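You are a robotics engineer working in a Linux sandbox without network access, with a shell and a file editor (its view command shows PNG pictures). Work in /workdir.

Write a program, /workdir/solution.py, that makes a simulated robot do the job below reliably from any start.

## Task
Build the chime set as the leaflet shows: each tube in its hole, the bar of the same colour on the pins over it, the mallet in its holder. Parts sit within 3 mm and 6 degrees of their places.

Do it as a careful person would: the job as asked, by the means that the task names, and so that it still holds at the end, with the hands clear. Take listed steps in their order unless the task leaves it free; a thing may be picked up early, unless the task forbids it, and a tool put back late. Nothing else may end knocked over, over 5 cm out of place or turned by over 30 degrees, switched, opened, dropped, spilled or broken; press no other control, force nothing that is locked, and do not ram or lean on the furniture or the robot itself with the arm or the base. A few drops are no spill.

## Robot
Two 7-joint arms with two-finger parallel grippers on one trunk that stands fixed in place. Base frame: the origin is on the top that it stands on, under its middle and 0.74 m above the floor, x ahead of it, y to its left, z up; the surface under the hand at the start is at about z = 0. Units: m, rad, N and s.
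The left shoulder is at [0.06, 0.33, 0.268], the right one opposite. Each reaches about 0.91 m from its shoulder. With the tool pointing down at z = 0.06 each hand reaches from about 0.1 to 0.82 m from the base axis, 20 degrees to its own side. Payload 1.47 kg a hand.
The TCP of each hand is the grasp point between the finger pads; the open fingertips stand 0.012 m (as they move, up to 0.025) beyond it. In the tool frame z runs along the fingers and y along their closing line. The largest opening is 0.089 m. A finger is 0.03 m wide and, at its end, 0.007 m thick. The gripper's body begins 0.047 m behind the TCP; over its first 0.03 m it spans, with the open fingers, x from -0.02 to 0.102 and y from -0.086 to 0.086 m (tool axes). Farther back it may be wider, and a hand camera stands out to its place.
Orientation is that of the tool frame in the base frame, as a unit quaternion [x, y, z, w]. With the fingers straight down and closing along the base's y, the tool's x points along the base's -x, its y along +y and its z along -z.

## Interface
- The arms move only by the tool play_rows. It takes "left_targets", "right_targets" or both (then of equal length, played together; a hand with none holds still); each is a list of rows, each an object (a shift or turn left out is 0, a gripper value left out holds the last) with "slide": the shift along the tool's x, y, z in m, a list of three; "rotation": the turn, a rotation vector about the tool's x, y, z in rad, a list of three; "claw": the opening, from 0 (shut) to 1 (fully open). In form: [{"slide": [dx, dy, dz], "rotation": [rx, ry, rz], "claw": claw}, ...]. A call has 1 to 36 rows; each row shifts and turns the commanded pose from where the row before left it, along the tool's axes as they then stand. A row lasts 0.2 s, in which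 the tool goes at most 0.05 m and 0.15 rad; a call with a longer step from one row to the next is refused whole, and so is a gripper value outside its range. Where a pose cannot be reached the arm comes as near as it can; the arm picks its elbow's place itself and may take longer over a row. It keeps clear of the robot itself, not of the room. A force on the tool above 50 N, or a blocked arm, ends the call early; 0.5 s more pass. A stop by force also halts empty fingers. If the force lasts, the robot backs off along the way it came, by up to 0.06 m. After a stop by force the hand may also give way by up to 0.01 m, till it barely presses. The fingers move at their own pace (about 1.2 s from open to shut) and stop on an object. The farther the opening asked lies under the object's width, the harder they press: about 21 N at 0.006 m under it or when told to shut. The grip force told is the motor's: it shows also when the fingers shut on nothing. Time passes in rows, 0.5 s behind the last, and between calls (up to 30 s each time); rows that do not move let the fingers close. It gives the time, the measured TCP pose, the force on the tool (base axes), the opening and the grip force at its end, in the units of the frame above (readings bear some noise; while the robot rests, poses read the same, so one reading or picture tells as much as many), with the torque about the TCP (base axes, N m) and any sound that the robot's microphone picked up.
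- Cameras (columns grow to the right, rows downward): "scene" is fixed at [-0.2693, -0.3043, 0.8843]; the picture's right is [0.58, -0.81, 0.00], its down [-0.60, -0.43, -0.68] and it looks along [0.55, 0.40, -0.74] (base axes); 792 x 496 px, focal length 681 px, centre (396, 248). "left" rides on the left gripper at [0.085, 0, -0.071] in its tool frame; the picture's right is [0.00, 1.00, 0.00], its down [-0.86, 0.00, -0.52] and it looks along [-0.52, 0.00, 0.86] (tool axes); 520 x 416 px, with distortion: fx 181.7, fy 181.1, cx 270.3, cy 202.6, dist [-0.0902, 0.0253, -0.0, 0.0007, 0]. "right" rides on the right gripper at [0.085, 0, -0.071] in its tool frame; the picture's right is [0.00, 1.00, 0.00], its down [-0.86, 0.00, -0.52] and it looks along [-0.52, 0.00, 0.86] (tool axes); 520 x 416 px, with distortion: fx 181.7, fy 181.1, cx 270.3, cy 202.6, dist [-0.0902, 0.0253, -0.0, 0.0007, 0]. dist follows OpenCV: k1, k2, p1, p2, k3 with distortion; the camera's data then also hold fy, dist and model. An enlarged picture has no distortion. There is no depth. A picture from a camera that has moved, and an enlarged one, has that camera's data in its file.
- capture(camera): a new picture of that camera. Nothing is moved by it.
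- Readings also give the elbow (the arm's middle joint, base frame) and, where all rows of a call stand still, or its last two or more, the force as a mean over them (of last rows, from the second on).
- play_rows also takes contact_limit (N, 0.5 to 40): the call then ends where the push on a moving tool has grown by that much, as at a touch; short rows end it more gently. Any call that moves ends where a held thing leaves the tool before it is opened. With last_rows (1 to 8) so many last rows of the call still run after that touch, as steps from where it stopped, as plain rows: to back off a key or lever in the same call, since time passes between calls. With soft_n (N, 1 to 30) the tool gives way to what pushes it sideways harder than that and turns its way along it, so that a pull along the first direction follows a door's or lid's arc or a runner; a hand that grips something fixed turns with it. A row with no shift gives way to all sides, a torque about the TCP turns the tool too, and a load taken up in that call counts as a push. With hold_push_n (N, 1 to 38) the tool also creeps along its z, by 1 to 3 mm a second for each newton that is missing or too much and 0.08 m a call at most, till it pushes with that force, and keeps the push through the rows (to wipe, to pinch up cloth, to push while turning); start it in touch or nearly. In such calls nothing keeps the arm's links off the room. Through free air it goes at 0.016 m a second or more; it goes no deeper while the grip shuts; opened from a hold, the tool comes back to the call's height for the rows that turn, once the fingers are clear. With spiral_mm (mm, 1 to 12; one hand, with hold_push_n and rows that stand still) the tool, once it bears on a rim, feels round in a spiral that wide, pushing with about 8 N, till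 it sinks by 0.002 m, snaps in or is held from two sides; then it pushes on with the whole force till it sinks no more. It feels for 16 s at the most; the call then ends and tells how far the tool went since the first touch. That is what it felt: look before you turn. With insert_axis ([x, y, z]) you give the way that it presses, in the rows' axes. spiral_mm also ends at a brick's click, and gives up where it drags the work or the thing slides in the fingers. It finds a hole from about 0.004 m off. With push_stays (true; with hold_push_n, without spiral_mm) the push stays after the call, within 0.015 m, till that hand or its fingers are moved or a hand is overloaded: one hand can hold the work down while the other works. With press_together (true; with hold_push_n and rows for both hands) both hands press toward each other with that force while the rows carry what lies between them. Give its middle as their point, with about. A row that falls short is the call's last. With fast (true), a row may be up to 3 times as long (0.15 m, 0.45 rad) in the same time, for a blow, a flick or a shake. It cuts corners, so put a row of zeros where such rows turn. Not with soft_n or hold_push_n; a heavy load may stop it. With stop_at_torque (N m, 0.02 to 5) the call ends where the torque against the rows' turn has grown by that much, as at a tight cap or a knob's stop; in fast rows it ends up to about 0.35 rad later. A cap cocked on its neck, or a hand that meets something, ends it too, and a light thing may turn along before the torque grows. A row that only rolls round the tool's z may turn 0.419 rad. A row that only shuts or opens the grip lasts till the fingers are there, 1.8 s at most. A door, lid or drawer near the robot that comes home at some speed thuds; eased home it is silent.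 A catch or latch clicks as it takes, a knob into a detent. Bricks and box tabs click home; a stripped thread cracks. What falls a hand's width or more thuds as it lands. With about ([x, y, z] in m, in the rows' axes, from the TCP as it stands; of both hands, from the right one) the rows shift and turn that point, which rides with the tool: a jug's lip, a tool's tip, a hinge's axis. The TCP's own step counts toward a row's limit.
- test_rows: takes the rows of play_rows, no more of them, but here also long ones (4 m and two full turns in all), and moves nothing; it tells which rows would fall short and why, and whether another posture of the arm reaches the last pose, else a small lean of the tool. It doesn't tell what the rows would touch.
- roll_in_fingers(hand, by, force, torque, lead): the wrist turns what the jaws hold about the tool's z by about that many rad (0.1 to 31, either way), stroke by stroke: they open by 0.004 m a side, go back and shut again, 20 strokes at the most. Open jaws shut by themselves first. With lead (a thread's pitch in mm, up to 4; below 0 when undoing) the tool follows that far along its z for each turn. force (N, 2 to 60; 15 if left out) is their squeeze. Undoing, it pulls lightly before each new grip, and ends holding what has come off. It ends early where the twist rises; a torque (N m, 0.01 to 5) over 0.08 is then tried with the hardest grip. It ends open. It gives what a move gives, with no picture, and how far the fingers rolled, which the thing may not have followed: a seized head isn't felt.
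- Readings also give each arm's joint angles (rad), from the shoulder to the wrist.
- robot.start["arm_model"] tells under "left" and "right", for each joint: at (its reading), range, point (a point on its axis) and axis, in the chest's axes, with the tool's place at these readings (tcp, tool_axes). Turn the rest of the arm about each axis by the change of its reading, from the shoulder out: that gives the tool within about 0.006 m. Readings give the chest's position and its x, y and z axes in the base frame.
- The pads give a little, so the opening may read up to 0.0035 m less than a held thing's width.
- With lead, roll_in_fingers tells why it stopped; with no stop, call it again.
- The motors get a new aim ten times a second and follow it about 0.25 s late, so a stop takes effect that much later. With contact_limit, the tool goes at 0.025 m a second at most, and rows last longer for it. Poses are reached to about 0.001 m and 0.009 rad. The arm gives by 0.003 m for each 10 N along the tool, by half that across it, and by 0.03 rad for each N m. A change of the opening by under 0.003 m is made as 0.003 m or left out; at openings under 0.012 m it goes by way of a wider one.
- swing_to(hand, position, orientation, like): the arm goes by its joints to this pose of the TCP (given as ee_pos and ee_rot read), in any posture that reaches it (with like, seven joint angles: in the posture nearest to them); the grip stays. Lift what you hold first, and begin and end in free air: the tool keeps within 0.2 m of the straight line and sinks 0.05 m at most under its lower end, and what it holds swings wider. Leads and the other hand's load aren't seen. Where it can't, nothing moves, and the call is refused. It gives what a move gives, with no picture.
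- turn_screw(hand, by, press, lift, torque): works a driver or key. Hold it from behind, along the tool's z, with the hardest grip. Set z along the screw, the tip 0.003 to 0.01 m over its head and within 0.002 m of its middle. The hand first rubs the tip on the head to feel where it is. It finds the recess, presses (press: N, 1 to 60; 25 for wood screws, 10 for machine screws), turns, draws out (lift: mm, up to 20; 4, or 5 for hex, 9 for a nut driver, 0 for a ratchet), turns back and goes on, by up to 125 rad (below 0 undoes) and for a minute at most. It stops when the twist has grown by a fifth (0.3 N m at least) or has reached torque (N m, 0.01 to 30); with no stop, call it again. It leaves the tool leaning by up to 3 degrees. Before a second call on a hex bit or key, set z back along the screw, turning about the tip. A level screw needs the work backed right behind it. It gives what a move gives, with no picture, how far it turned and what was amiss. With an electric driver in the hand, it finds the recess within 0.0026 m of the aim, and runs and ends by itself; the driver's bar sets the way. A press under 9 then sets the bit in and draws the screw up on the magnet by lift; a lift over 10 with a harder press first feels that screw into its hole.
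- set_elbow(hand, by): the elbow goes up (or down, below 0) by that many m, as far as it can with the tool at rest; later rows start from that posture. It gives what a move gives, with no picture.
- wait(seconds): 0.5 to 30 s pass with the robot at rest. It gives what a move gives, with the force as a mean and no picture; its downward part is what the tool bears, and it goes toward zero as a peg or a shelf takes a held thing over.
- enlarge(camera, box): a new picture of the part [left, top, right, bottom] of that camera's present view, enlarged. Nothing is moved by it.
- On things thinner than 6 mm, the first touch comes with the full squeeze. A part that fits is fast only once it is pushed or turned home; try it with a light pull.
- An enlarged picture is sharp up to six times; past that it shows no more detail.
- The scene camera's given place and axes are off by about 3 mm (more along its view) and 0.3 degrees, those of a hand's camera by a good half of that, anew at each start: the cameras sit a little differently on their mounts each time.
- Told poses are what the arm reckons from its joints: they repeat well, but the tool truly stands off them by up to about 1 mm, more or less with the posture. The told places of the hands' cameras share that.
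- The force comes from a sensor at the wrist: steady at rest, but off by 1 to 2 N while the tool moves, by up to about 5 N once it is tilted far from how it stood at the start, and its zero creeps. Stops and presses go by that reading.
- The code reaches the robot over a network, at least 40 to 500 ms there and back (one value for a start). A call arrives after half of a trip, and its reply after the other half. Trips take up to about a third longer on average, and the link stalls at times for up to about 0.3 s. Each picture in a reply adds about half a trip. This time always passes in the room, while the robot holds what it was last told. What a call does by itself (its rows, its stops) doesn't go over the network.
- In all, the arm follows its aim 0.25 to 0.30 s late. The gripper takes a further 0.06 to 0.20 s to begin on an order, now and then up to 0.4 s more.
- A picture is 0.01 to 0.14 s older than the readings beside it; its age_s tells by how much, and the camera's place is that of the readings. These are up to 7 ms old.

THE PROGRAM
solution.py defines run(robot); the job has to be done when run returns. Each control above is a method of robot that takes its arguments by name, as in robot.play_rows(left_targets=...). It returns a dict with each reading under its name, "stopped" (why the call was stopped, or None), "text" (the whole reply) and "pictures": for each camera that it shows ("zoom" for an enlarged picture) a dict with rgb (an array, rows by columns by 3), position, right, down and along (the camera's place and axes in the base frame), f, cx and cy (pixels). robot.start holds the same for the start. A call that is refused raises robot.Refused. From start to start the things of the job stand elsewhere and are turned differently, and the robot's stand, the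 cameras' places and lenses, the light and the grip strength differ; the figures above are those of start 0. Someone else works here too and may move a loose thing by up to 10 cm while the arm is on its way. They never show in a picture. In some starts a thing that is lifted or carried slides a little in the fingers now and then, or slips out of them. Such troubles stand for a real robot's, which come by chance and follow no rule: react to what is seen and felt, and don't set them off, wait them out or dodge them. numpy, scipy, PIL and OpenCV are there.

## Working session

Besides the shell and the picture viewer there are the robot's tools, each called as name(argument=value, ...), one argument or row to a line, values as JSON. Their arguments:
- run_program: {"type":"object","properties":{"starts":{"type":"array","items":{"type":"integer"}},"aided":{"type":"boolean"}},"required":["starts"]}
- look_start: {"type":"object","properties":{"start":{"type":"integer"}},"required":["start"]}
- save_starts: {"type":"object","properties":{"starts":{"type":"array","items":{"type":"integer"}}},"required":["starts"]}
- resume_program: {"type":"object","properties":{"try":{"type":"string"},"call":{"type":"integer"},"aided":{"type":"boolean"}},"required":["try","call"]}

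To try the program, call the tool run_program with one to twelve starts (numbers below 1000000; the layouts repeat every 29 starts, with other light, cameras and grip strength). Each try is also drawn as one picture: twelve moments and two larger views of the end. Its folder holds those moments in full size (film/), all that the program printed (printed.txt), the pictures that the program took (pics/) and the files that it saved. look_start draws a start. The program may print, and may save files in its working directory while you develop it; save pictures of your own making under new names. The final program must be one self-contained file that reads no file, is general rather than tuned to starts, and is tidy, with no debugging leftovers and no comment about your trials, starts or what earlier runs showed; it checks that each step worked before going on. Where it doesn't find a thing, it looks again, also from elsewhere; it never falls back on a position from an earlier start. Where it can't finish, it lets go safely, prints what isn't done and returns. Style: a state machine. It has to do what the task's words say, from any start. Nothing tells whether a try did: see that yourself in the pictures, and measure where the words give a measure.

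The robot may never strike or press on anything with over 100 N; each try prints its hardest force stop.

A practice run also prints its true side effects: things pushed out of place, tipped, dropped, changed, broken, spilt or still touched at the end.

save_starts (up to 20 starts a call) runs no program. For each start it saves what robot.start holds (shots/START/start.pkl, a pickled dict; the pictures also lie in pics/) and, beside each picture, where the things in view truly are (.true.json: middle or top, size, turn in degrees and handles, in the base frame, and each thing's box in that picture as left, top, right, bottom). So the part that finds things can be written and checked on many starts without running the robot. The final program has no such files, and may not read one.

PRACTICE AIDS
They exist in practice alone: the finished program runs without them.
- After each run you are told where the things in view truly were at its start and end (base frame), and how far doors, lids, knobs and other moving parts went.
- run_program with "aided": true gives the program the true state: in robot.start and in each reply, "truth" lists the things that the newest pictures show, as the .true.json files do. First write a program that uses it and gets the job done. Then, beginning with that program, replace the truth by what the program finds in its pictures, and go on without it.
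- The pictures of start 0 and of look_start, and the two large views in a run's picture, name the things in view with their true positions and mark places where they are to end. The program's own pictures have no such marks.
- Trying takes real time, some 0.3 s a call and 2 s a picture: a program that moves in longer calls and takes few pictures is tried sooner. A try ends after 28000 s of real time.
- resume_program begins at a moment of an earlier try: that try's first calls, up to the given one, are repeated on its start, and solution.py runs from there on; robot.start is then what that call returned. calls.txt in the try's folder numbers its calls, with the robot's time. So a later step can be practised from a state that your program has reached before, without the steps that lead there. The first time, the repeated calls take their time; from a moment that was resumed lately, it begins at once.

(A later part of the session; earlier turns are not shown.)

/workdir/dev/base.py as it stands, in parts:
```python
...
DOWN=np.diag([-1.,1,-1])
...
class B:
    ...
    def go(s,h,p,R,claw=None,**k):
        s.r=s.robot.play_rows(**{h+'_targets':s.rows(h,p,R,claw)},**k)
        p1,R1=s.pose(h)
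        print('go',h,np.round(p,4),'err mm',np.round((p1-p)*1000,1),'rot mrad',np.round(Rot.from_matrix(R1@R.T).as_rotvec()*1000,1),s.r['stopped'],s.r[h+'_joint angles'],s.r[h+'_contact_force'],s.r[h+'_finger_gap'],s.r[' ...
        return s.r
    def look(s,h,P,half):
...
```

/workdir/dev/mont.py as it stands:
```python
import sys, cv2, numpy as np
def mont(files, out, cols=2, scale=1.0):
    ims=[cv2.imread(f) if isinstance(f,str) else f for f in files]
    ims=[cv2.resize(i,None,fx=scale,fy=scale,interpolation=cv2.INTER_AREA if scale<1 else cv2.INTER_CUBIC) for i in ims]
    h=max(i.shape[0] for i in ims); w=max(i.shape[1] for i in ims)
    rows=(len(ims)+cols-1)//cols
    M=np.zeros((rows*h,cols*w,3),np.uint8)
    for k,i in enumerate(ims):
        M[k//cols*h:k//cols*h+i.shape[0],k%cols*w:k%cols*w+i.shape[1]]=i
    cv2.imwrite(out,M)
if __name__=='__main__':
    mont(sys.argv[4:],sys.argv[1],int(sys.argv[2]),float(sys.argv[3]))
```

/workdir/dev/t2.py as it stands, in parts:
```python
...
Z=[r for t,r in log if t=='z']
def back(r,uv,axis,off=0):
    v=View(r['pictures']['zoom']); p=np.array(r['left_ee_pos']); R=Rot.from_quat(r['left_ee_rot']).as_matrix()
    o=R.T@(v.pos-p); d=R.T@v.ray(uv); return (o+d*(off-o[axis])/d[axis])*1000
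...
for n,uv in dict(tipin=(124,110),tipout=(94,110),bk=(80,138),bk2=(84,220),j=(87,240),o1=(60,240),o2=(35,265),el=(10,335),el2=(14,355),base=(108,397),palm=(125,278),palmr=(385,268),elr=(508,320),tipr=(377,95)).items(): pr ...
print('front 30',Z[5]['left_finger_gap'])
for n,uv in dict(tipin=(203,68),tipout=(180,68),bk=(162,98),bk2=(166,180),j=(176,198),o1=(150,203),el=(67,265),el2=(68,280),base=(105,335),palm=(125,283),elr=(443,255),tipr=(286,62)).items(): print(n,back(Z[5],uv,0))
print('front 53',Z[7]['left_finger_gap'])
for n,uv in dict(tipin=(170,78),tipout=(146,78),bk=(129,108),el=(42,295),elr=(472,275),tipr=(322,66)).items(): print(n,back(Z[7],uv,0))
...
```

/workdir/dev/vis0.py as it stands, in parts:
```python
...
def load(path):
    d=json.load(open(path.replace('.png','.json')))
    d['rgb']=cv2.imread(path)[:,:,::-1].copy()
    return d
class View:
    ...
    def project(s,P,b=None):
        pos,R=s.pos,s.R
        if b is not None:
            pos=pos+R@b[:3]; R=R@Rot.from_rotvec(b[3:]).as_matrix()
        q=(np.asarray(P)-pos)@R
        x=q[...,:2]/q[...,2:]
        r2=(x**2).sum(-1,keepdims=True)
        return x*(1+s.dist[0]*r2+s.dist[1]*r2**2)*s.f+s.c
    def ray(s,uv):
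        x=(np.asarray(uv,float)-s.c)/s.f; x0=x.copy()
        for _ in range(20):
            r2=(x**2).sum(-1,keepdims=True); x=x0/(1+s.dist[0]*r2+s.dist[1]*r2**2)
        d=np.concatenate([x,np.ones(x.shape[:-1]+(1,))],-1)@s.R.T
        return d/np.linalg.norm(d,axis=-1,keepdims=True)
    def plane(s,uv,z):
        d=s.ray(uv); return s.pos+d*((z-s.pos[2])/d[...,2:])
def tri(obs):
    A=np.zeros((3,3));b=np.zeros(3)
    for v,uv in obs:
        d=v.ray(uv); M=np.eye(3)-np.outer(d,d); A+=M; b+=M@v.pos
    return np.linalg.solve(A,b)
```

View /workdir/view/m1.png

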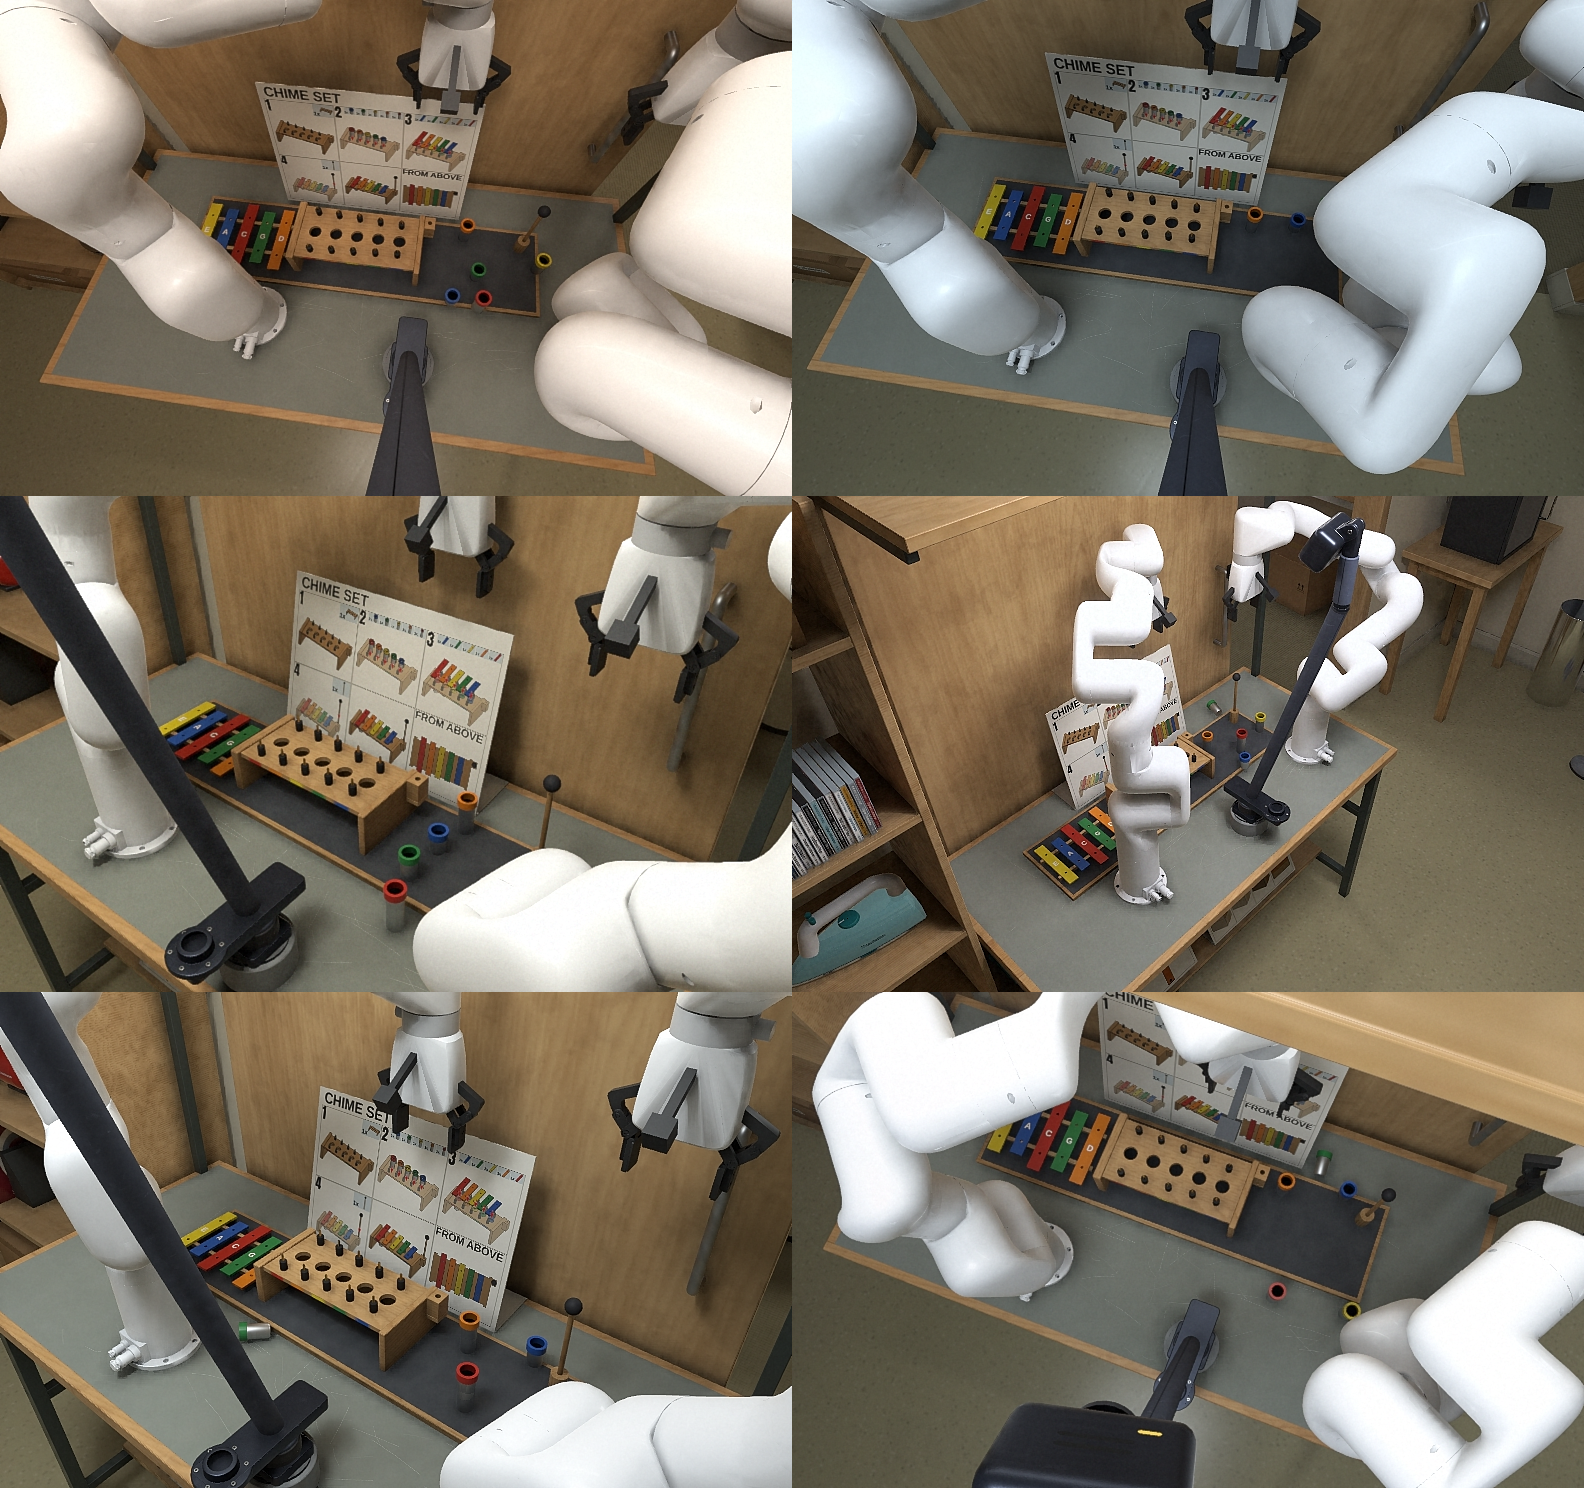

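```bash
cd /workdir; python3 - <<'E'
s=open('dev/t2.py').read()
s=s.replace("p=np.array(r['left_ee_pos']); R=Rot.from_quat(r['left_ee_rot']).as_matrix()","p=np.array([0.30,0.2,0.33]); R=np.diag([-1.,1,-1]) if axis==1 else Rot.from_rotvec([0,0,np.pi/2]).as_matrix()@np.diag([-1.,1,-1])")
s=s.replace(",Z[5]['left_finger_gap']","").replace(",Z[7]['left_finger_gap']","")
s+='''
np.set_printoptions(precision=3,suppress=True)
S={k:View(load(f'shots/{k}/pics/000_scene.png')) for k in range(29)}
print('plate front R',tri([(S[3],(427,319)),(S[19],(303,383)),(S[25],(327,407)),(S[27],(426,315))]))
print('plate front L',tri([(S[3],(400,318)),(S[19],(281,365)),(S[25],(300,390)),(S[27],(399,308))]))
print('pole foot',tri([(S[0],(315,430)),(S[19],(240,400)),(S[25],(267,425)),(S[24],(468,296))]))
print('pole knee',tri([(S[1],(95,135)),(S[2],(150,172)),(S[24],(551,113)),(S[6],(50,160))]))
print('head',tri([(S[1],(110,30)),(S[2],(165,65)),(S[24],(531,50)),(S[6],(55,55))]))
print('leaflet TL (frame .285,.177)',tri([(S[0],(315,37)),(S[4],(271,57))]))
print('leaflet TL (.285,.127)',tri([(S[12],(254,52)),(S[19],(298,76)),(S[25],(320,96))]))
print('leaflet TR (.285,.127)',tri([(S[12],(495,80)),(S[19],(514,139)),(S[25],(536,165))]))
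print('leaflet BR', S[19].plane((475,315),0), S[25].plane((495,343),0), 'back',S[25].plane((527,310),0))
print('table corners', S[19].plane((193,156),0),S[25].plane((215,170),0),S[12].plane((145,128),0),S[12].plane((16,368),0),S[12].plane((672,475),0))
print('table corners 3', S[3].plane((157,148),0),S[3].plane((618,200),0),S[3].plane((40,380),0),S[3].plane((655,474),0))
print('handle top',tri([(S[19],(722,92)),(S[12],(690,12))]),'handle bottom',tri([(S[19],(675,268)),(S[25],(697,298)),(S[12],(632,150))]))
print('shelf corner 24', S[24].ray((122,55)), S[24].pos)
'''
open('dev/t2.py','w').write(s)
E
python3 dev/t2.py
```

```text
side
cam1 [ 74.1   0.  -74.5]
cam2 [ 94.4   0.  -63.2]
cam3 [107.6   0.  -83. ]
cam4 [ 87.3   0.  -96.1]
mount1 [  35.8    0.  -114.5]
mount2 [  36.4    0.  -125. ]
palm1 [-22.8   0.  -45.1]
palm2 [ 26.6   0.  -45.2]
b1 [ -34.5    0.  -102.9]
b2 [  33.4    0.  -105.6]
fl1 [ -38.5    0.  -151.1]
fl2 [  35.     0.  -151.1]
fl3 [ -39.2    0.  -177.9]
fl4 [  35.9    0.  -178.3]
tip1 [-17.5 -50.   13.9]
tip2 [ 14.4 -50.   14.2]
pad1 [-17.8 -50.  -25.4]
pad2 [ 13.  -50.  -25.5]
bk1 [-10.1 -50.    5.6]
bk2 [  6.6 -50.    6.2]
k1 [ -9.9 -50.  -67.9]
k2 [  4.7 -50.  -68.6]
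front open
tipin [  0.  -44.7  15. ]
tipout [  0.  -55.4  15.6]
bk [  0.  -60.8   5.9]
bk2 [  0.  -60.7 -23.2]
j [  0.  -59.9 -30.3]
o1 [  0.  -69.5 -29.8]
o2 [  0.  -78.8 -38.2]
el [  0.  -88.8 -62.4]
el2 [  0.  -87.6 -69.5]
base [  0.  -54.9 -85.6]
palm [  0.  -47.1 -44.3]
palmr [  0.   43.6 -45.3]
elr [  0.   84.4 -65.2]
tipr [ 0.  44.1 15. ]
front 30
tipin [  0.  -16.   28.2]
tipout [ -0.  -24.2  28.7]
bk [  0.  -31.   18.4]
bk2 [  0.  -31.  -10.6]
j [  0.  -27.7 -17.1]
o1 [  0.  -37.  -18.4]
el [  0.  -67.3 -38.7]
el2 [  0.  -67.2 -44. ]
base [  0.  -55.  -63.9]
palm [  0.  -47.1 -46.1]
elr [  0.   63.7 -41.8]
tipr [ 0.  13.1 28.5]
front 53
tipin [  0.  -27.9  25.3]
tipout [  0.  -36.4  25.9]
bk [  0.  -42.9  15.6]
el [  0.  -76.7 -48.8]
elr [  0.   73.2 -49.2]
tipr [ 0.  25.6 26.3]
body
a [  0.  -53.9 -54.4]
b [   0.   -56.1 -102.1]
c [   0.   -46.1 -146.7]
d [   0.   -38.8 -155.8]
e [   0.   -38.7 -179.1]
f [  0.   51.1 -59.4]
g [   0.    48.2 -112. ]
conn [   0.    51.  -155.6]
conn2 [  -0.    50.3 -168.9]
cam a [100.  -13.5 -63.9]
cam b [100.   10.2 -64.1]
cam c [100.  -14.4 -93.1]
cam d [100.    9.2 -93.1]
cam e [ 100.    -5.7 -114.1]
cam f [ 100.     4.  -114.5]
plate front R [ 0.069 -0.027  0.112]
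plate front L [0.068 0.019 0.113]
pole foot [-0.01   0.002  0.127]
pole knee [-0.164  0.007  0.704]
head [-0.11   0.008  0.805]
leaflet TL (frame .285,.177) [0.482 0.406 0.287]
leaflet TL (.285,.127) [0.473 0.34  0.296]
leaflet TR (.285,.127) [ 0.471 -0.08   0.297]
leaflet BR [ 0.427 -0.071  0.   ] [ 0.399 -0.082  0.   ] back [ 0.503 -0.084  0.   ]
table corners [0.519 0.742 0.   ] [0.504 0.728 0.   ] [0.515 0.73  0.   ] [-0.074  0.732  0.   ] [-0.08  -0.461  0.   ]
table corners 3 [0.46 0.72 0.  ] [ 0.456 -0.472  0.   ] [-0.126  0.721 -0.   ] [-0.13  -0.472  0.   ]
handle top [ 0.505 -0.326  0.418] handle bottom [ 0.431 -0.344  0.21 ]
shelf corner 24 [ 0.84  -0.346 -0.418] [-0.707  0.96   1.347]
```

```bash
cd /workdir; cat > dev/t3.py <<'E'
import sys; sys.path.insert(0,'dev')
from vis0 import *
np.set_printoptions(precision=2,suppress=True,linewidth=160)
files=[f'runs/005_start0/pics/{k:03d}_zoom.png' for k in (8,10,13,16)]+[f'runs/006_start0/pics/{k:03d}_zoom.png' for k in (37,38,42,43,46,47)]
V=[View(load(f)) for f in files]
def circle(c,r,n=24,a0=0,a1=2*np.pi):
    a=a0+(np.arange(n)+.5)/n*(a1-a0)
    o=np.stack([np.cos(a),np.sin(a),0*a],1); t=np.stack([-np.sin(a),np.cos(a),0*a],1)
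    return c+r*o,t,o
def post(c,r,h,eye):
    d=eye[:2]-c[:2]; D=np.hypot(*d); a=np.arctan2(d[1],d[0]); w=np.arccos(min(r/D,.99))
    out=[circle(c,r,8,a-w,a+w),circle(c+[0,0,h],r,3,a+w,a+w+0.7),circle(c+[0,0,h],r,3,a-w-0.7,a-w)]
    for s in (1,-1):
        o=np.array([np.cos(a+s*w),np.sin(a+s*w),0])
        out.append((c+r*o+np.outer(np.linspace(.15,.85,4)*h,[0,0,1]),np.tile([0,0,1.],(4,1)),np.tile(o,(4,1))))
    return out
names='x y z yaw pitch rh rp hp hx hy hz hr'.split()+[f's{i}' for i in range(5)]+'bx by bz rx ry rz'.split()
x0=np.array([.287,.1895,.084,0,.045,.0135,.006,.017,.051,-.149,.004,.005,.0436,.041,.039,.0356,.0337,0,0,0,0,0,0]+[0]*(3*len(V)))
def model(x,v,k):
    R=Rot.from_rotvec([0,0,x[3]]).as_matrix(); o=x[:3]+x[23+3*k:26+3*k]; eye=R.T@(v.pos-o); E=[]
    for i in range(5):
        y=(2-i)*x[4]
        E.append(circle(np.array([0,y,0]),x[5]))
        for s in (1,-1): E+=post(np.array([s*x[12+i],y,0]),x[6],x[7],eye)
    E.append(circle(x[8:11],x[11],12))
    P,T,O=[np.concatenate(a) for a in zip(*E)]
    return P@R.T+o,T@R.T,O@R.T
def search(v,u,n,rng):
    s=np.arange(-rng,rng+.01,0.5)
    pts=u[:,None]+n[:,None]*s[None,:,None]
    L=cv2.remap(v.img.mean(2),pts[...,0].astype(np.float32),pts[...,1].astype(np.float32),cv2.INTER_LINEAR)
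    g=np.gradient(L,axis=1)*2
    k=np.argmax((g*np.exp(-(s/rng)**2))[:,1:-1],1)+1; i=np.arange(len(u))
    a,b,c=g[i,k-1],g[i,k],g[i,k+1]
    off=s[k]+0.5*np.clip(0.5*(a-c)/np.minimum(a-2*b+c,-1e-6),-1,1)
    h,w=v.rgb.shape[:2]
    return off,(b>4)&(u[:,0]>rng)&(u[:,0]<w-rng)&(u[:,1]>rng)&(u[:,1]<h-rng)
x=x0.copy()
for rng in (14,10,6,4,3,3):
    obs=[]
    for k,v in enumerate(V):
        P,T,O=model(x,v,k); b=x[17:23]; u=v.project(P,b); t=v.project(P+1e-4*T,b)-u; n=np.stack([t[:,1],-t[:,0]],1); n/=np.linalg.norm(n,axis=1,keepdims=True)
        n*=np.sign(((v.project(P+1e-4*O,b)-u)*n).sum(1))[:,None]
        off,ok=search(v,u,n,rng); obs.append((u+n*off[:,None],n,ok))
    def res(x):
        r=[((v.project(model(x,v,k)[0],x[17:23])-o[0])*o[1]).sum(1)[o[2]] for k,(v,o) in enumerate(zip(V,obs))]
        return np.concatenate(r+[x[23:]/0.0003*0.5,x[17:20]/0.003*0.5,x[20:23]/0.005*0.5])
    sol=least_squares(res,x,loss='cauchy',f_scale=0.5,x_scale=0.001,max_nfev=8); x=sol.x
    print(rng,np.median(abs(sol.fun)))
print({n:round(a*1000,2) for n,a in zip(names,x.tolist())}); print(x[23:].reshape(-1,3)*1000)
ims=[]
for k,v in enumerate(V):
    im=cv2.resize(v.rgb[:,:,::-1],None,fx=1.5,fy=1.5)
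    for p in v.project(model(x,v,k)[0],x[17:23]): cv2.circle(im,tuple(np.round((p+.5)*1.5-.5).astype(int).tolist()),1,(0,255,0),-1)
    ims.append(im)
from mont import mont
mont([ims[i] for i in (1,2,4,7)],'view/m1.png',2)
E
time python3 dev/t3.py
```

```text
14 0.5974343120379935
10 0.24783240476278767
6 0.2445615648827792
4 0.24576990078785
3 0.24362724396512464
3 0.24777234824413918
{'x': 285.08, 'y': 188.61, 'z': 83.53, 'yaw': -1.15, 'pitch': 45.01, 'rh': 13.15, 'rp': 6.29, 'hp': 17.09, 'hx': 49.97, 'hy': -149.02, 'hz': 3.74, 'hr': 4.62, 's0': 43.71, 's1': 41.25, 's2': 38.93, 's3': 35.7, 's4': 33.73, 'bx': -0.85, 'by': -3.19, 'bz': -1.12, 'rx': -0.7, 'ry': -1.52, 'rz': 3.93}
[[-0.11  0.03  0.14]
 [-0.18 -0.1   0.18]
 [ 0.02 -0.03 -0.03]
 [-0.06 -0.19  0.02]
 [-0.13  0.02 -0.07]
 [-0.15 -0.04 -0.02]
 [ 0.15  0.02  0.03]
 [ 0.15 -0.   -0.06]
 [ 0.19  0.18 -0.06]
 [ 0.15  0.11 -0.07]]
real	0m34.915s
user	0m35.140s
sys	0m0.279s
```

View /workdir/view/m1.png

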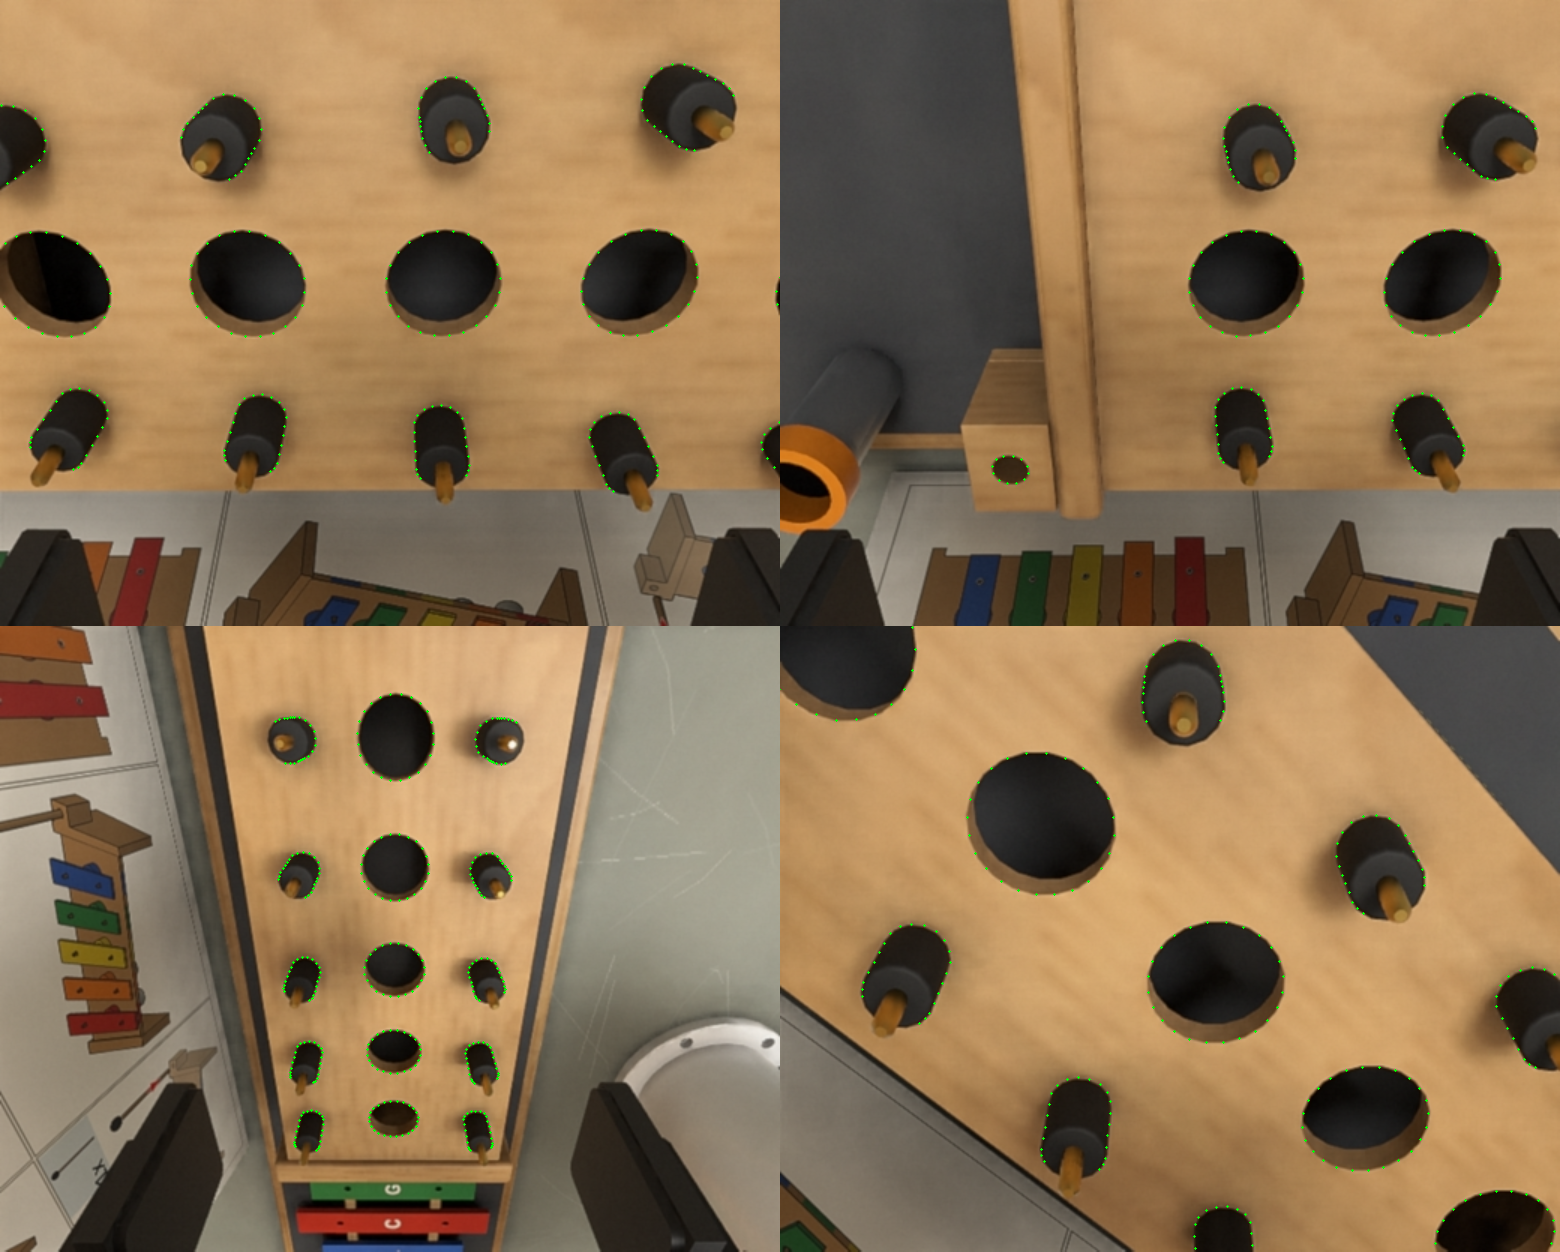

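```bash
cd /workdir; cat dev/base.py > solution.py; cat >> solution.py <<'E'
def run(robot):
    b=B(robot); log=[]
    def note(tag,r): log.append((tag,{k:v for k,v in r.items()})); return r
    def grip(h,w):
        b.r=robot.play_rows(**{h+'_targets':[{'claw':w/0.089}]}); print('grip',w,b.r[h+'_finger_gap'],b.r[h+'_grip_force'],b.r[h+'_contact_force'],b.r['stopped'],b.r['time_s'])
    def truth(name):
        r=robot.capture(camera='scene'); print([t for t in r['truth'] if t['name']==name])
    def fine(h,p,R):
        b.go(h,p,R); b.r=robot.wait(seconds=0.5); print('  rest',b.r[h+'_ee_pos'],b.r[h+'_ee_rot']); b.go(h,p,R);  b.r=robot.wait(seconds=0.5); print('  rest',b.r[h+'_ee_pos'],b.r[h+'_ee_rot'])
    b.go('left',[0.28,0.45,0.36],DOWN)
    h='right'
    b.go(h,[0.208,-0.071,0.30],DOWN)
    grip(h,0.05)
    b.go(h,[0.208,-0.071,0.14],DOWN)
    note('pre',b.look(h,[0.208,-0.071,0.06],0.06))
    fine(h,[0.208,-0.071,0.087-0.010+0.025],DOWN)
    note('at',b.look(h,[0.208,-0.071,0.06],0.06))
    grip(h,0)
    b.go(h,[0.208,-0.071,0.23],DOWN)
    b.go(h,[0.285,0.279,0.23],DOWN)
    fine(h,[0.285,0.279,0.20],DOWN)
    note('hover',robot.capture(camera=h))
    note('hover',b.look(h,[0.285,0.279,0.14],0.075))
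    b.go(h,[0.285,0.279,0.105],DOWN,contact_limit=4)
    print(b.r['text'])
    note('in',b.look(h,[0.285,0.279,0.09],0.06))
    grip(h,0.04)
    truth('resonator tube')
    b.go(h,[0.285,0.279,0.2],DOWN)
    note('after',b.look(h,[0.285,0.279,0.09],0.06))
    b.go(h,[0.28,0,0.32],DOWN)
    # mallet
    b.go(h,[0.34,-0.17,0.30],DOWN)
    b.go(h,[0.34,-0.17,0.24],DOWN,claw=0.55)
    note('mallet',b.look(h,[0.34,-0.17,0.12],0.09))
    fine(h,[0.34,-0.17,0.177+0.008],DOWN)
    grip(h,0)
    b.go(h,[0.34,-0.17,0.29],DOWN)
    fine(h,[0.335,0.04,0.29],DOWN)
    note('mallet',b.look(h,[0.335,0.04,0.2],0.1))
    note('mallet',b.look(h,[0.335,0.04,0.10],0.04))
    b.go(h,[0.335,0.04,0.20],DOWN,contact_limit=4)
    print(b.r['text'])
    grip(h,0.05)
    truth('chime mallet')
    b.go(h,[0.335,0.04,0.33],DOWN)
    note('mallet',b.look(h,[0.335,0.04,0.17],0.1))
    b.go(h,[0.28,-0.3,0.36],DOWN)
    h='left'
    b.go(h,[0.285,0.457,0.10],DOWN,claw=0.036/0.089)
    note('bar',b.look(h,[0.285,0.457,0.027],0.1))
    fine(h,[0.285,0.457,0.022-0.002+0.025],DOWN)
    grip(h,0)
    note('bar',b.look(h,[0.285,0.457,0.027],0.09))
    b.go(h,[0.285,0.457,0.17],DOWN)
    fine(h,[0.285,0.279,0.155],DOWN)
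    note('bar',robot.capture(camera=h))
    note('bar',b.look(h,[0.285,0.279,0.12],0.09))
    b.go(h,[0.285,0.279,0.12],DOWN,contact_limit=4)
    print(b.r['text'])
    note('bar',b.look(h,[0.285,0.279,0.11],0.09))
    grip(h,0.036)
    truth('chime bar')
    b.go(h,[0.285,0.279,0.2],DOWN)
    note('bar',b.look(h,[0.285,0.279,0.11],0.09))
    for like in ([0.3,-0.7,0.1,2.4,0.1,1.4,-2.8],[1.3,-0.9,-0.6,2.4,-0.5,1.6,-2.2]):
        b.go(h,[0.28,0.25,0.33],DOWN)
        r=robot.swing_to(hand=h,position=[0.28,0.25,0.33],orientation=[0,1,0,0],like=like); print(r['text']); b.r=r
        b.go(h,[0.28,0.25,0.30],DOWN)
    pickle.dump(log,open('log.pkl','wb'))
E
```

```text
(no output)
```

run_program(
  starts=[0],
  aided=true,
)

```text
start 0: the program ran to its end; ended at 94 s after 74 calls; force stops 0; side effects: none; picture: runs/007_start0/film.png
truly, at the start (base frame, m): resonator tube middle [0.208, -0.071, 0.05], turned 141.0 degrees; chime bar middle [0.285, 0.457, 0.025], turned -90.0 degrees; resonator tube middle [0.352, -0.027, 0.045], turned -29.0 degrees; chime bar middle [0.285, 0.369, 0.025], turned -90.0 degrees; resonator tube middle [0.279, -0.126, 0.041], turned -46.0 degrees; chime bar middle [0.285, 0.545, 0.025], turned -90.0 degrees; resonator tube middle [0.168, -0.013, 0.024], turned -28.0 degrees; chime bar middle [0.285, 0.413, 0.025], turned -90.0 degrees; resonator tube middle [0.419, -0.12, 0.014], turned 78.0 degrees; chime bar middle [0.285, 0.501, 0.025], turned -90.0 degrees; chime mallet middle [0.34, -0.17, 0.101], turned -90.0 degrees; sliding door middle [0.54, 0.169, 0.301], slid to 0.97 (shut 0.0, open 0.97); chime set leaflet middle [0.456, 0.18, 0.149], turned -90.0 degrees; chime frame middle [0.285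, 0.177, 0.064], turned -90.0 degrees; chime work board middle [0.285, 0.18, 0.026], turned -90.0 degrees
truly, at the end (base frame, m): resonator tube middle [0.285, 0.279, 0.061], turned 144.0 degrees; chime bar middle [0.285, 0.279, 0.107], turned -90.0 degrees; resonator tube middle [0.352, -0.027, 0.045], turned -29.0 degrees; chime bar middle [0.285, 0.369, 0.025], turned -90.0 degrees; resonator tube middle [0.279, -0.126, 0.041], turned -46.0 degrees; chime bar middle [0.285, 0.545, 0.025], turned -90.0 degrees; resonator tube middle [0.168, -0.013, 0.024], turned -28.0 degrees; chime bar middle [0.285, 0.413, 0.025], turned -90.0 degrees; resonator tube middle [0.419, -0.12, 0.014], turned 78.0 degrees; chime bar middle [0.285, 0.501, 0.025], turned -90.0 degrees; chime mallet middle [0.337, 0.037, 0.146], turned -90.0 degrees; chime frame middle [0.285, 0.177, 0.064], turned -90.0 degrees; chime set leaflet middle [0.456, 0.18, 0.149], turned -90.0 degrees; sliding door middle [0.54, 0.169, 0.301], slid to 0.97 (shut 0.0, open 0.97); chime work board middle [0.285, 0.18, 0.026], turned -90.0 degrees
truly, parts that move: sliding door slides from 0 (shut) to 970 (open) mm: 970 at the start, 970 to 970 on the way, 970 at the end
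64(119.71669130370876), np.float64(360.88346526072576), np.float64(263.9472609866491)] 2.78 times; it has an f, cx and cy of its own {'position': array([0.2   , 0.2805, 0.2709]), 'right': array([-0.0016,  1.    , -0.0064]), 'down': array([0.8561, 0.0046, 0.5167]), 'along': array([ 0.5167, -0.0046, -0.8561]), 'f': 504.5, 'cx': 261.3, 'cy': 242.9, 'age_s': 0.046, 'rgb': (417, 520, 3)}
go left [0.28 0.25 0.33] err mm [ 0.3 -0.3 -0.2] rot mrad [-2.  2.  0.] None [1.169, -1.0, -0.454, 2.398, -0.377, 1.686, -2.274] [-0.3, -0.1, -0.2] 0.036 87.2
time_s: 89.0
left_ee_pos: [0.2804, 0.2497, 0.3294]
left_ee_rot: [0.0, 1.0, -0.001, -0.001]
left_contact_force: [-0.7, -0.1, -0.1]
left_wrist_torque: [0.03, -0.09, 0.0]
left_finger_gap: 0.036
left_grip_force: 0.1
left_joint angles: [0.469, -0.848, -0.075, 2.424, -0.052, 1.566, -2.723]
left_elbow: [-0.104, 0.417, 0.5011]
right_ee_pos: [0.2797, -0.299, 0.3602]
right_ee_rot: [-0.001, 1.0, -0.001, 0.0]
right_contact_force: [-0.8, -0.4, 0.0]
right_wrist_torque: [0.06, -0.12, 0.01]
right_finger_gap: 0.05
right_grip_force: 0.0
right_joint angles: [1.115, -1.056, -0.457, 2.307, -0.408, 1.824, -2.372]
right_elbow: [-0.0209, -0.5479, 0.4529]
chest position: [-0.0, 0.0, 0.268]
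chest axes: [[1.0, 0.0, 0.0], [0.0, 1.0, 0.0], [0.0, 0.0, 1.0]]
go left [0.28 0.25 0.3 ] err mm [0.  0.3 0.6] rot mrad [ 0.  0. -2.] None [0.473, -0.871, -0.082, 2.519, -0.063, 1.494, -2.717] [-0.3, -0.1, -0.1] 0.0364 90.0
go left [0.28 0.25 0.33] err mm [-0.2  0.2 -0.2] rot mrad [ 0. -4. -2.] None [0.48, -0.855, -0.08, 2.426, -0.061, 1.566, -2.716] [-0.3, -0.1, -0.3] 0.036 90.9
time_s: 92.8
left_ee_pos: [0.2802, 0.2499, 0.3301]
left_ee_rot: [0.0, 1.0, -0.001, 0.002]
left_contact_force: [-0.3, -0.2, -0.1]
left_wrist_torque: [0.03, -0.04, 0.0]
left_finger_gap: 0.0364
left_grip_force: 0.0
left_joint angles: [1.241, -1.035, -0.48, 2.396, -0.414, 1.71, -2.222]
left_elbow: [0.0089, 0.5541, 0.4581]
right_ee_pos: [0.2797, -0.299, 0.3602]
right_ee_rot: [-0.001, 1.0, -0.001, 0.0]
right_contact_force: [-0.8, -0.4, 0.1]
right_wrist_torque: [0.06, -0.13, 0.01]
right_finger_gap: 0.05
right_grip_force: 0.1
right_joint angles: [1.115, -1.056, -0.457, 2.307, -0.408, 1.824, -2.372]
right_elbow: [-0.021, -0.5489, 0.453]
chest position: [-0.0, 0.0, 0.268]
chest axes: [[1.0, -0.0001, 0.0], [0.0001, 1.0, 0.0], [0.0, 0.0, 1.0]]
go left [0.28 0.25 0.3 ] err mm [-0.5  0.3 -0.6] rot mrad [6. 2. 0.] None [1.222, -1.058, -0.508, 2.489, -0.44, 1.649, -2.22] [-0.3, -0.4, -0.6] 0.0364 93.8
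```

```bash
cd /workdir; grep -v '^look' runs/007_start0/printed.txt | grep -v -E '^(left_|right_|chest|time_s)' | cut -c1-330 | head -80; python3 dev/mont.py view/m1.png 4 0.8 $(ls runs/007_start0/pics/*.png | grep -v 000_ | grep -v _scene| head -16)
```

```text
go left [0.28 0.45 0.36] err mm [-0.5  0.3 -0.8] rot mrad [-6. -4. -2.] None [0.801, -1.143, -0.593, 2.239, -0.567, 1.909, -2.824] [0.0, 0.0, 0.2] 0.0888 2.7
go right [ 0.208 -0.071  0.3  ] err mm [-0.2 -0.1 -0.1] rot mrad [-2. -2.  0.] None [1.436, -0.656, -0.284, 2.384, -0.176, 1.398, -1.902] [-0.4, -0.3, 0.3] 0.0888 5.0
grip 0.05 0.05 0.0 [-0.4, -0.1, 0.2] None 6.6
go right [ 0.208 -0.071  0.14 ] err mm [0.5 0.1 0.8] rot mrad [-2.  2. -2.] None [1.426, -0.506, -0.384, 2.751, -0.237, 0.883, -1.901] [-0.4, -0.2, 0.0] 0.05 8.2
go right [ 0.208 -0.071  0.102] err mm [ 0.1  0.  -0.4] rot mrad [-2.  0. -2.] None [1.429, -0.4, -0.41, 2.806, -0.237, 0.721, -1.911] [-0.6, -0.6, -0.1] 0.05 9.5
  rest [0.2081, -0.071, 0.1018] [0.001, 1.0, 0.0, 0.0]
go right [ 0.208 -0.071  0.102] err mm [ 0.1  0.  -0.3] rot mrad [0. 0. 8.] None [1.429, -0.401, -0.412, 2.808, -0.241, 0.719, -1.92] [-0.9, -0.3, 0.0] 0.05 11.8
  rest [0.2081, -0.071, 0.1018] [-0.003, 1.0, 0.0, 0.0]
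grip 0 0.0288 20.5 [-0.9, -0.3, 0.1] None 15.0
go right [ 0.208 -0.071  0.23 ] err mm [ 0.3 -0.3  1. ] rot mrad [ 4. -6.  0.] None [1.429, -0.646, -0.321, 2.573, -0.209, 1.192, -1.894] [-0.5, -0.2, -0.2] 0.0288 16.6
go right [0.285 0.279 0.23 ] err mm [ 0.4 -0.2 -1.9] rot mrad [-2.  4. -2.] None [1.401, 0.686, -0.312, 1.096, 0.202, 1.389, -2.021] [-0.2, 0.0, -0.2] 0.0288 19.2
go right [0.285 0.279 0.2  ] err mm [-1.6  0.8  1.1] rot mrad [2. 2. 0.] None [1.408, 0.686, -0.302, 1.175, 0.199, 1.307, -2.021] [-0.5, -0.3, 0.2] 0.0288 20.2
  rest [0.2841, 0.279, 0.2] [0.001, 1.0, 0.0, -0.001]
go right [0.285 0.279 0.2  ] err mm [0.  0.4 0. ] rot mrad [ 0.  2. -2.] None [1.405, 0.689, -0.302, 1.171, 0.199, 1.309, -2.023] [-0.6, -0.1, 0.1] 0.0288 22.4
  rest [0.2848, 0.2793, 0.2] [0.001, 1.0, 0.0, -0.001]
go right [0.285 0.279 0.105] err mm [ 0.7 -0.3  7.4] rot mrad [ 4. -4.  6.] stopped in row 3 (right hand): the force on the tool changed by as much as was asked; the commanded pose now lies on the row's line, as far along as the tool got [1.424, 0.747, -0.3, 1.335, 0.225, 1.089, -2.054] [-0.5, -0.5, 0.5] 0.0288 29.1
right joints allow a turn about the tool's z of: [5.411, -1.222]
stopped in row 3 (right hand): the force on the tool changed by as much as was asked; the commanded pose now lies on the row's line, as far along as the tool got
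grip 0.04 0.0404 0.0 [-0.4, -0.3, -0.3] None 30.8
[{'name': 'resonator tube', 'centre': [0.286, 0.279, 0.061], 'size': [0.03, 0.029, 0.075], 'yaw': 144.0, 'tilt': 0, 'foot_top_z': [0.023, 0.098]}, {'name': 'resonator tube', 'centre': [0.352, -0.027, 0.045], 'size': [0.03, 0.029, 0.066], 'yaw': -29.0, 'tilt': 0, 'foot_top_z': [0.012, 0.078]}, {'name': 'resonator tube', 'centre':
go right [0.285 0.279 0.2  ] err mm [-0.2  0.4 -0.1] rot mrad [ 0. -4. -2.] None [1.4, 0.684, -0.288, 1.178, 0.185, 1.302, -2.016] [-0.3, -0.4, 0.1] 0.0404 32.7
go right [0.28 0.   0.32] err mm [0.6 0.9 1.7] rot mrad [0. 4. 0.] None [1.445, -0.302, -0.398, 2.054, -0.115, 1.37, -2.054] [-0.5, -0.2, -0.1] 0.0404 35.6
go right [ 0.34 -0.17  0.3 ] err mm [0.4 1.  0.7] rot mrad [-6. -2.  0.] None [1.262, -0.651, -0.553, 2.309, -0.332, 1.419, -2.283] [-0.5, -0.3, -0.5] 0.0404 38.4
go right [ 0.34 -0.17  0.24] err mm [0.  0.  0.2] rot mrad [-2.  6.  0.] None [1.243, -0.637, -0.607, 2.466, -0.361, 1.248, -2.286] [-0.7, -0.3, -0.1] 0.0492 39.5
go right [ 0.34  -0.17   0.185] err mm [-0.3 -0.2 -0.7] rot mrad [ 6. -2.  0.] None [1.23, -0.586, -0.665, 2.597, -0.4, 1.058, -2.286] [-0.4, -0.6, -0.3] 0.0492 41.1
  rest [0.3399, -0.1701, 0.1848] [0.0, 1.0, 0.003, 0.002]
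go right [ 0.34  -0.17   0.185] err mm [ 0.   0.  -0.2] rot mrad [-6. -2.  0.] None [1.232, -0.578, -0.66, 2.59, -0.4, 1.065, -2.283] [-0.1, -0.5, 0.0] 0.0492 44.1
  rest [0.3399, -0.17, 0.1848] [0.0, 1.0, -0.003, 0.001]
grip 0 0.0236 21.2 [-0.3, -0.6, 0.1] None 46.9
go right [ 0.34 -0.17  0.29] err mm [ 0.2 -1.2 -0.1] rot mrad [2. 2. 0.] None [1.251, -0.66, -0.562, 2.344, -0.335, 1.388, -2.288] [-0.7, -0.6, -0.1] 0.0236 48.4
go right [0.335 0.04  0.29 ] err mm [-0.5  0.9  0.9] rot mrad [2. 0. 0.] None [1.435, -0.068, -0.485, 1.927, -0.031, 1.272, -2.183] [-0.4, 0.1, 0.0] 0.0236 50.4
  rest [0.3343, 0.0405, 0.2905] [0.0, 1.0, 0.002, -0.001]
go right [0.335 0.04  0.29 ] err mm [-0.1  0.1  0.4] rot mrad [-4. -4.  0.] None [1.435, -0.068, -0.483, 1.927, -0.038, 1.274, -2.18] [-0.5, 0.0, -0.2] 0.0236 52.6
  rest [0.3349, 0.04, 0.2903] [0.0, 1.0, -0.002, 0.002]
go right [0.335 0.04  0.2  ] err mm [ 0.1  0.5 62.3] rot mrad [-6. -4.  0.] stopped in row 2 (right hand): the force on the tool changed by as much as was asked; the commanded pose now lies on the row's line, as far along as the tool got [1.422, -0.052, -0.478, 1.993, -0.031, 1.196, -2.185] [-0.6, 0.0, -0.4] 0.0236 56.9
right joints allow a turn about the tool's z of: [5.236, -0.873]
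stopped in row 2 (right hand): the force on the tool changed by as much as was asked; the commanded pose now lies on the row's line, as far along as the tool got
grip 0.05 0.05 0.0 [-0.5, 0.0, -0.2] None 58.3
[{'name': 'chime mallet', 'centre': [0.336, 0.036, 0.146], 'size': [0.024, 0.024, 0.177], 'yaw': -90.0, 'tilt': 2, 'foot_top_z': [0.057, 0.235]}]
go right [0.335 0.04  0.33 ] err mm [ 0.4 -1.6  0.7] rot mrad [4. 2. 0.] None [1.405, -0.077, -0.457, 1.824, -0.031, 1.384, -2.187] [-0.4, -0.1, -0.4] 0.05 59.8
go right [ 0.28 -0.3   0.36] err mm [-0.2  1.1 -0.3] rot mrad [0. 0. 0.] None [1.115, -1.058, -0.457, 2.309, -0.41, 1.822, -2.372] [-0.4, -0.3, 0.0] 0.05 63.0
go left [0.285 0.457 0.1  ] err mm [-0.4 -0.6  0.6] rot mrad [0. 4. 0.] None [0.653, -1.321, -1.197, 2.829, -1.14, 1.449, -2.782] [-0.2, -0.4, 0.0] 0.0356 65.3
go left [0.285 0.457 0.045] err mm [ 0.3  1.3 -0.4] rot mrad [-4. -6.  0.] None [0.672, -1.286, -1.442, 2.864, -1.368, 1.326, -2.754] [-0.3, 0.0, 0.1] 0.0356 66.8
  rest [0.2853, 0.458, 0.0444] [0.0, 1.0, -0.001, 0.003]
go left [0.285 0.457 0.045] err mm [ 0.1 -0.7  0.2] rot mrad [ 6. -2.  0.] None [0.677, -1.281, -1.435, 2.869, -1.367, 1.33, -2.742] [-0.2, -0.2, 0.0] 0.0356 69.1
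  rest [0.2852, 0.4564, 0.0452] [0.0, 1.0, 0.003, 0.001]
grip 0 0.026 20.4 [-0.4, -0.3, 0.4] None 71.7
go left [0.285 0.457 0.17 ] err mm [-0.1  0.2 -0.6] rot mrad [ 2.  2. -2.] None [0.677, -1.333, -0.962, 2.726, -0.923, 1.583, -2.803] [-0.3, -0.1, -0.7] 0.026 73.7
go left [0.285 0.279 0.155] err mm [-0.5  0.2  0.4] rot mrad [-2. -4.  0.] None [1.028, -1.117, -0.766, 2.875, -0.702, 1.312, -2.304] [-0.2, -0.1, -0.7] 0.026 75.6
  rest [0.2853, 0.2788, 0.1551] [0.0, 1.0, -0.001, 0.002]
go left [0.285 0.279 0.155] err mm [ 0.3 -0.2  0.1] rot mrad [ 0. -4.  0.] None [1.03, -1.112, -0.766, 2.873, -0.702, 1.309, -2.302] [-0.4, 0.0, -0.7] 0.026 77.8
  rest [0.2853, 0.2788, 0.1551] [0.0, 1.0, 0.0, 0.002]
go left [0.285 0.279 0.12 ] err mm [ 0.1  0.2 17.4] rot mrad [-2. -6.  0.] stopped in row 1 (left hand): the force on the tool changed by as much as was asked; the commanded pose now lies on the row's line, as far along as the tool got [1.016, -1.087, -0.813, 2.908, -0.745, 1.25, -2.302] [-0.1, -2.4, -1.2] 0.026 81.8
left joints allow a turn about the tool's z of: [1.222, -6.283]
stopped in row 1 (left hand): the force on the tool changed by as much as was asked; the commanded pose now lies on the row's line, as far along as the tool got
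grip 0.036 0.0364 0.0 [-0.2, -0.1, -0.1] None 83.5
[{'name': 'chime bar', 'centre': [0.285, 0.279, 0.107], 'size': [0.026, 0.158, 0.005], 'yaw': -90.0, 'tilt': 0, 'foot_top_z': [0.104, 0.109]}, {'name': 'chime bar', 'centre': [0.285, 0.369, 0.025], 'size': [0.026, 0.149, 0.005], 'yaw': -90.0, 'tilt': 0, 'foot_top_z': [0.022, 0.027]}, {'name': 'chime bar', 'centre': [0.285, 0.545
go left [0.285 0.279 0.2  ] err mm [ 0.2  0.1 -0.2] rot mrad [-6.  0.  0.] None [1.047, -1.133, -0.663, 2.772, -0.595, 1.429, -2.321] [-0.9, -0.4, -0.2] 0.0364 85.1
go left [0.28 0.25 0.33] err mm [ 0.3 -0.3 -0.2] rot mrad [-2.  2.  0.] None [1.169, -1.0, -0.454, 2.398, -0.377, 1.686, -2.274] [-0.3, -0.1, -0.2] 0.036 87.2
go left [0.28 0.25 0.3 ] err mm [0.  0.3 0.6] rot mrad [ 0.  0. -2.] None [0.473, -0.871, -0.082, 2.519, -0.063, 1.494, -2.717] [-0.3, -0.1, -0.1] 0.0364 90.0
go left [0.28 0.25 0.33] err mm [-0.2  0.2 -0.2] rot mrad [ 0. -4. -2.] None [0.48, -0.855, -0.08, 2.426, -0.061, 1.566, -2.716] [-0.3, -0.1, -0.3] 0.036 90.9
go left [0.28 0.25 0.3 ] err mm [-0.5  0.3 -0.6] rot mrad [6. 2. 0.] None [1.222, -1.058, -0.508, 2.489, -0.44, 1.649, -2.22] [-0.3, -0.4, -0.6] 0.0364 93.8
```

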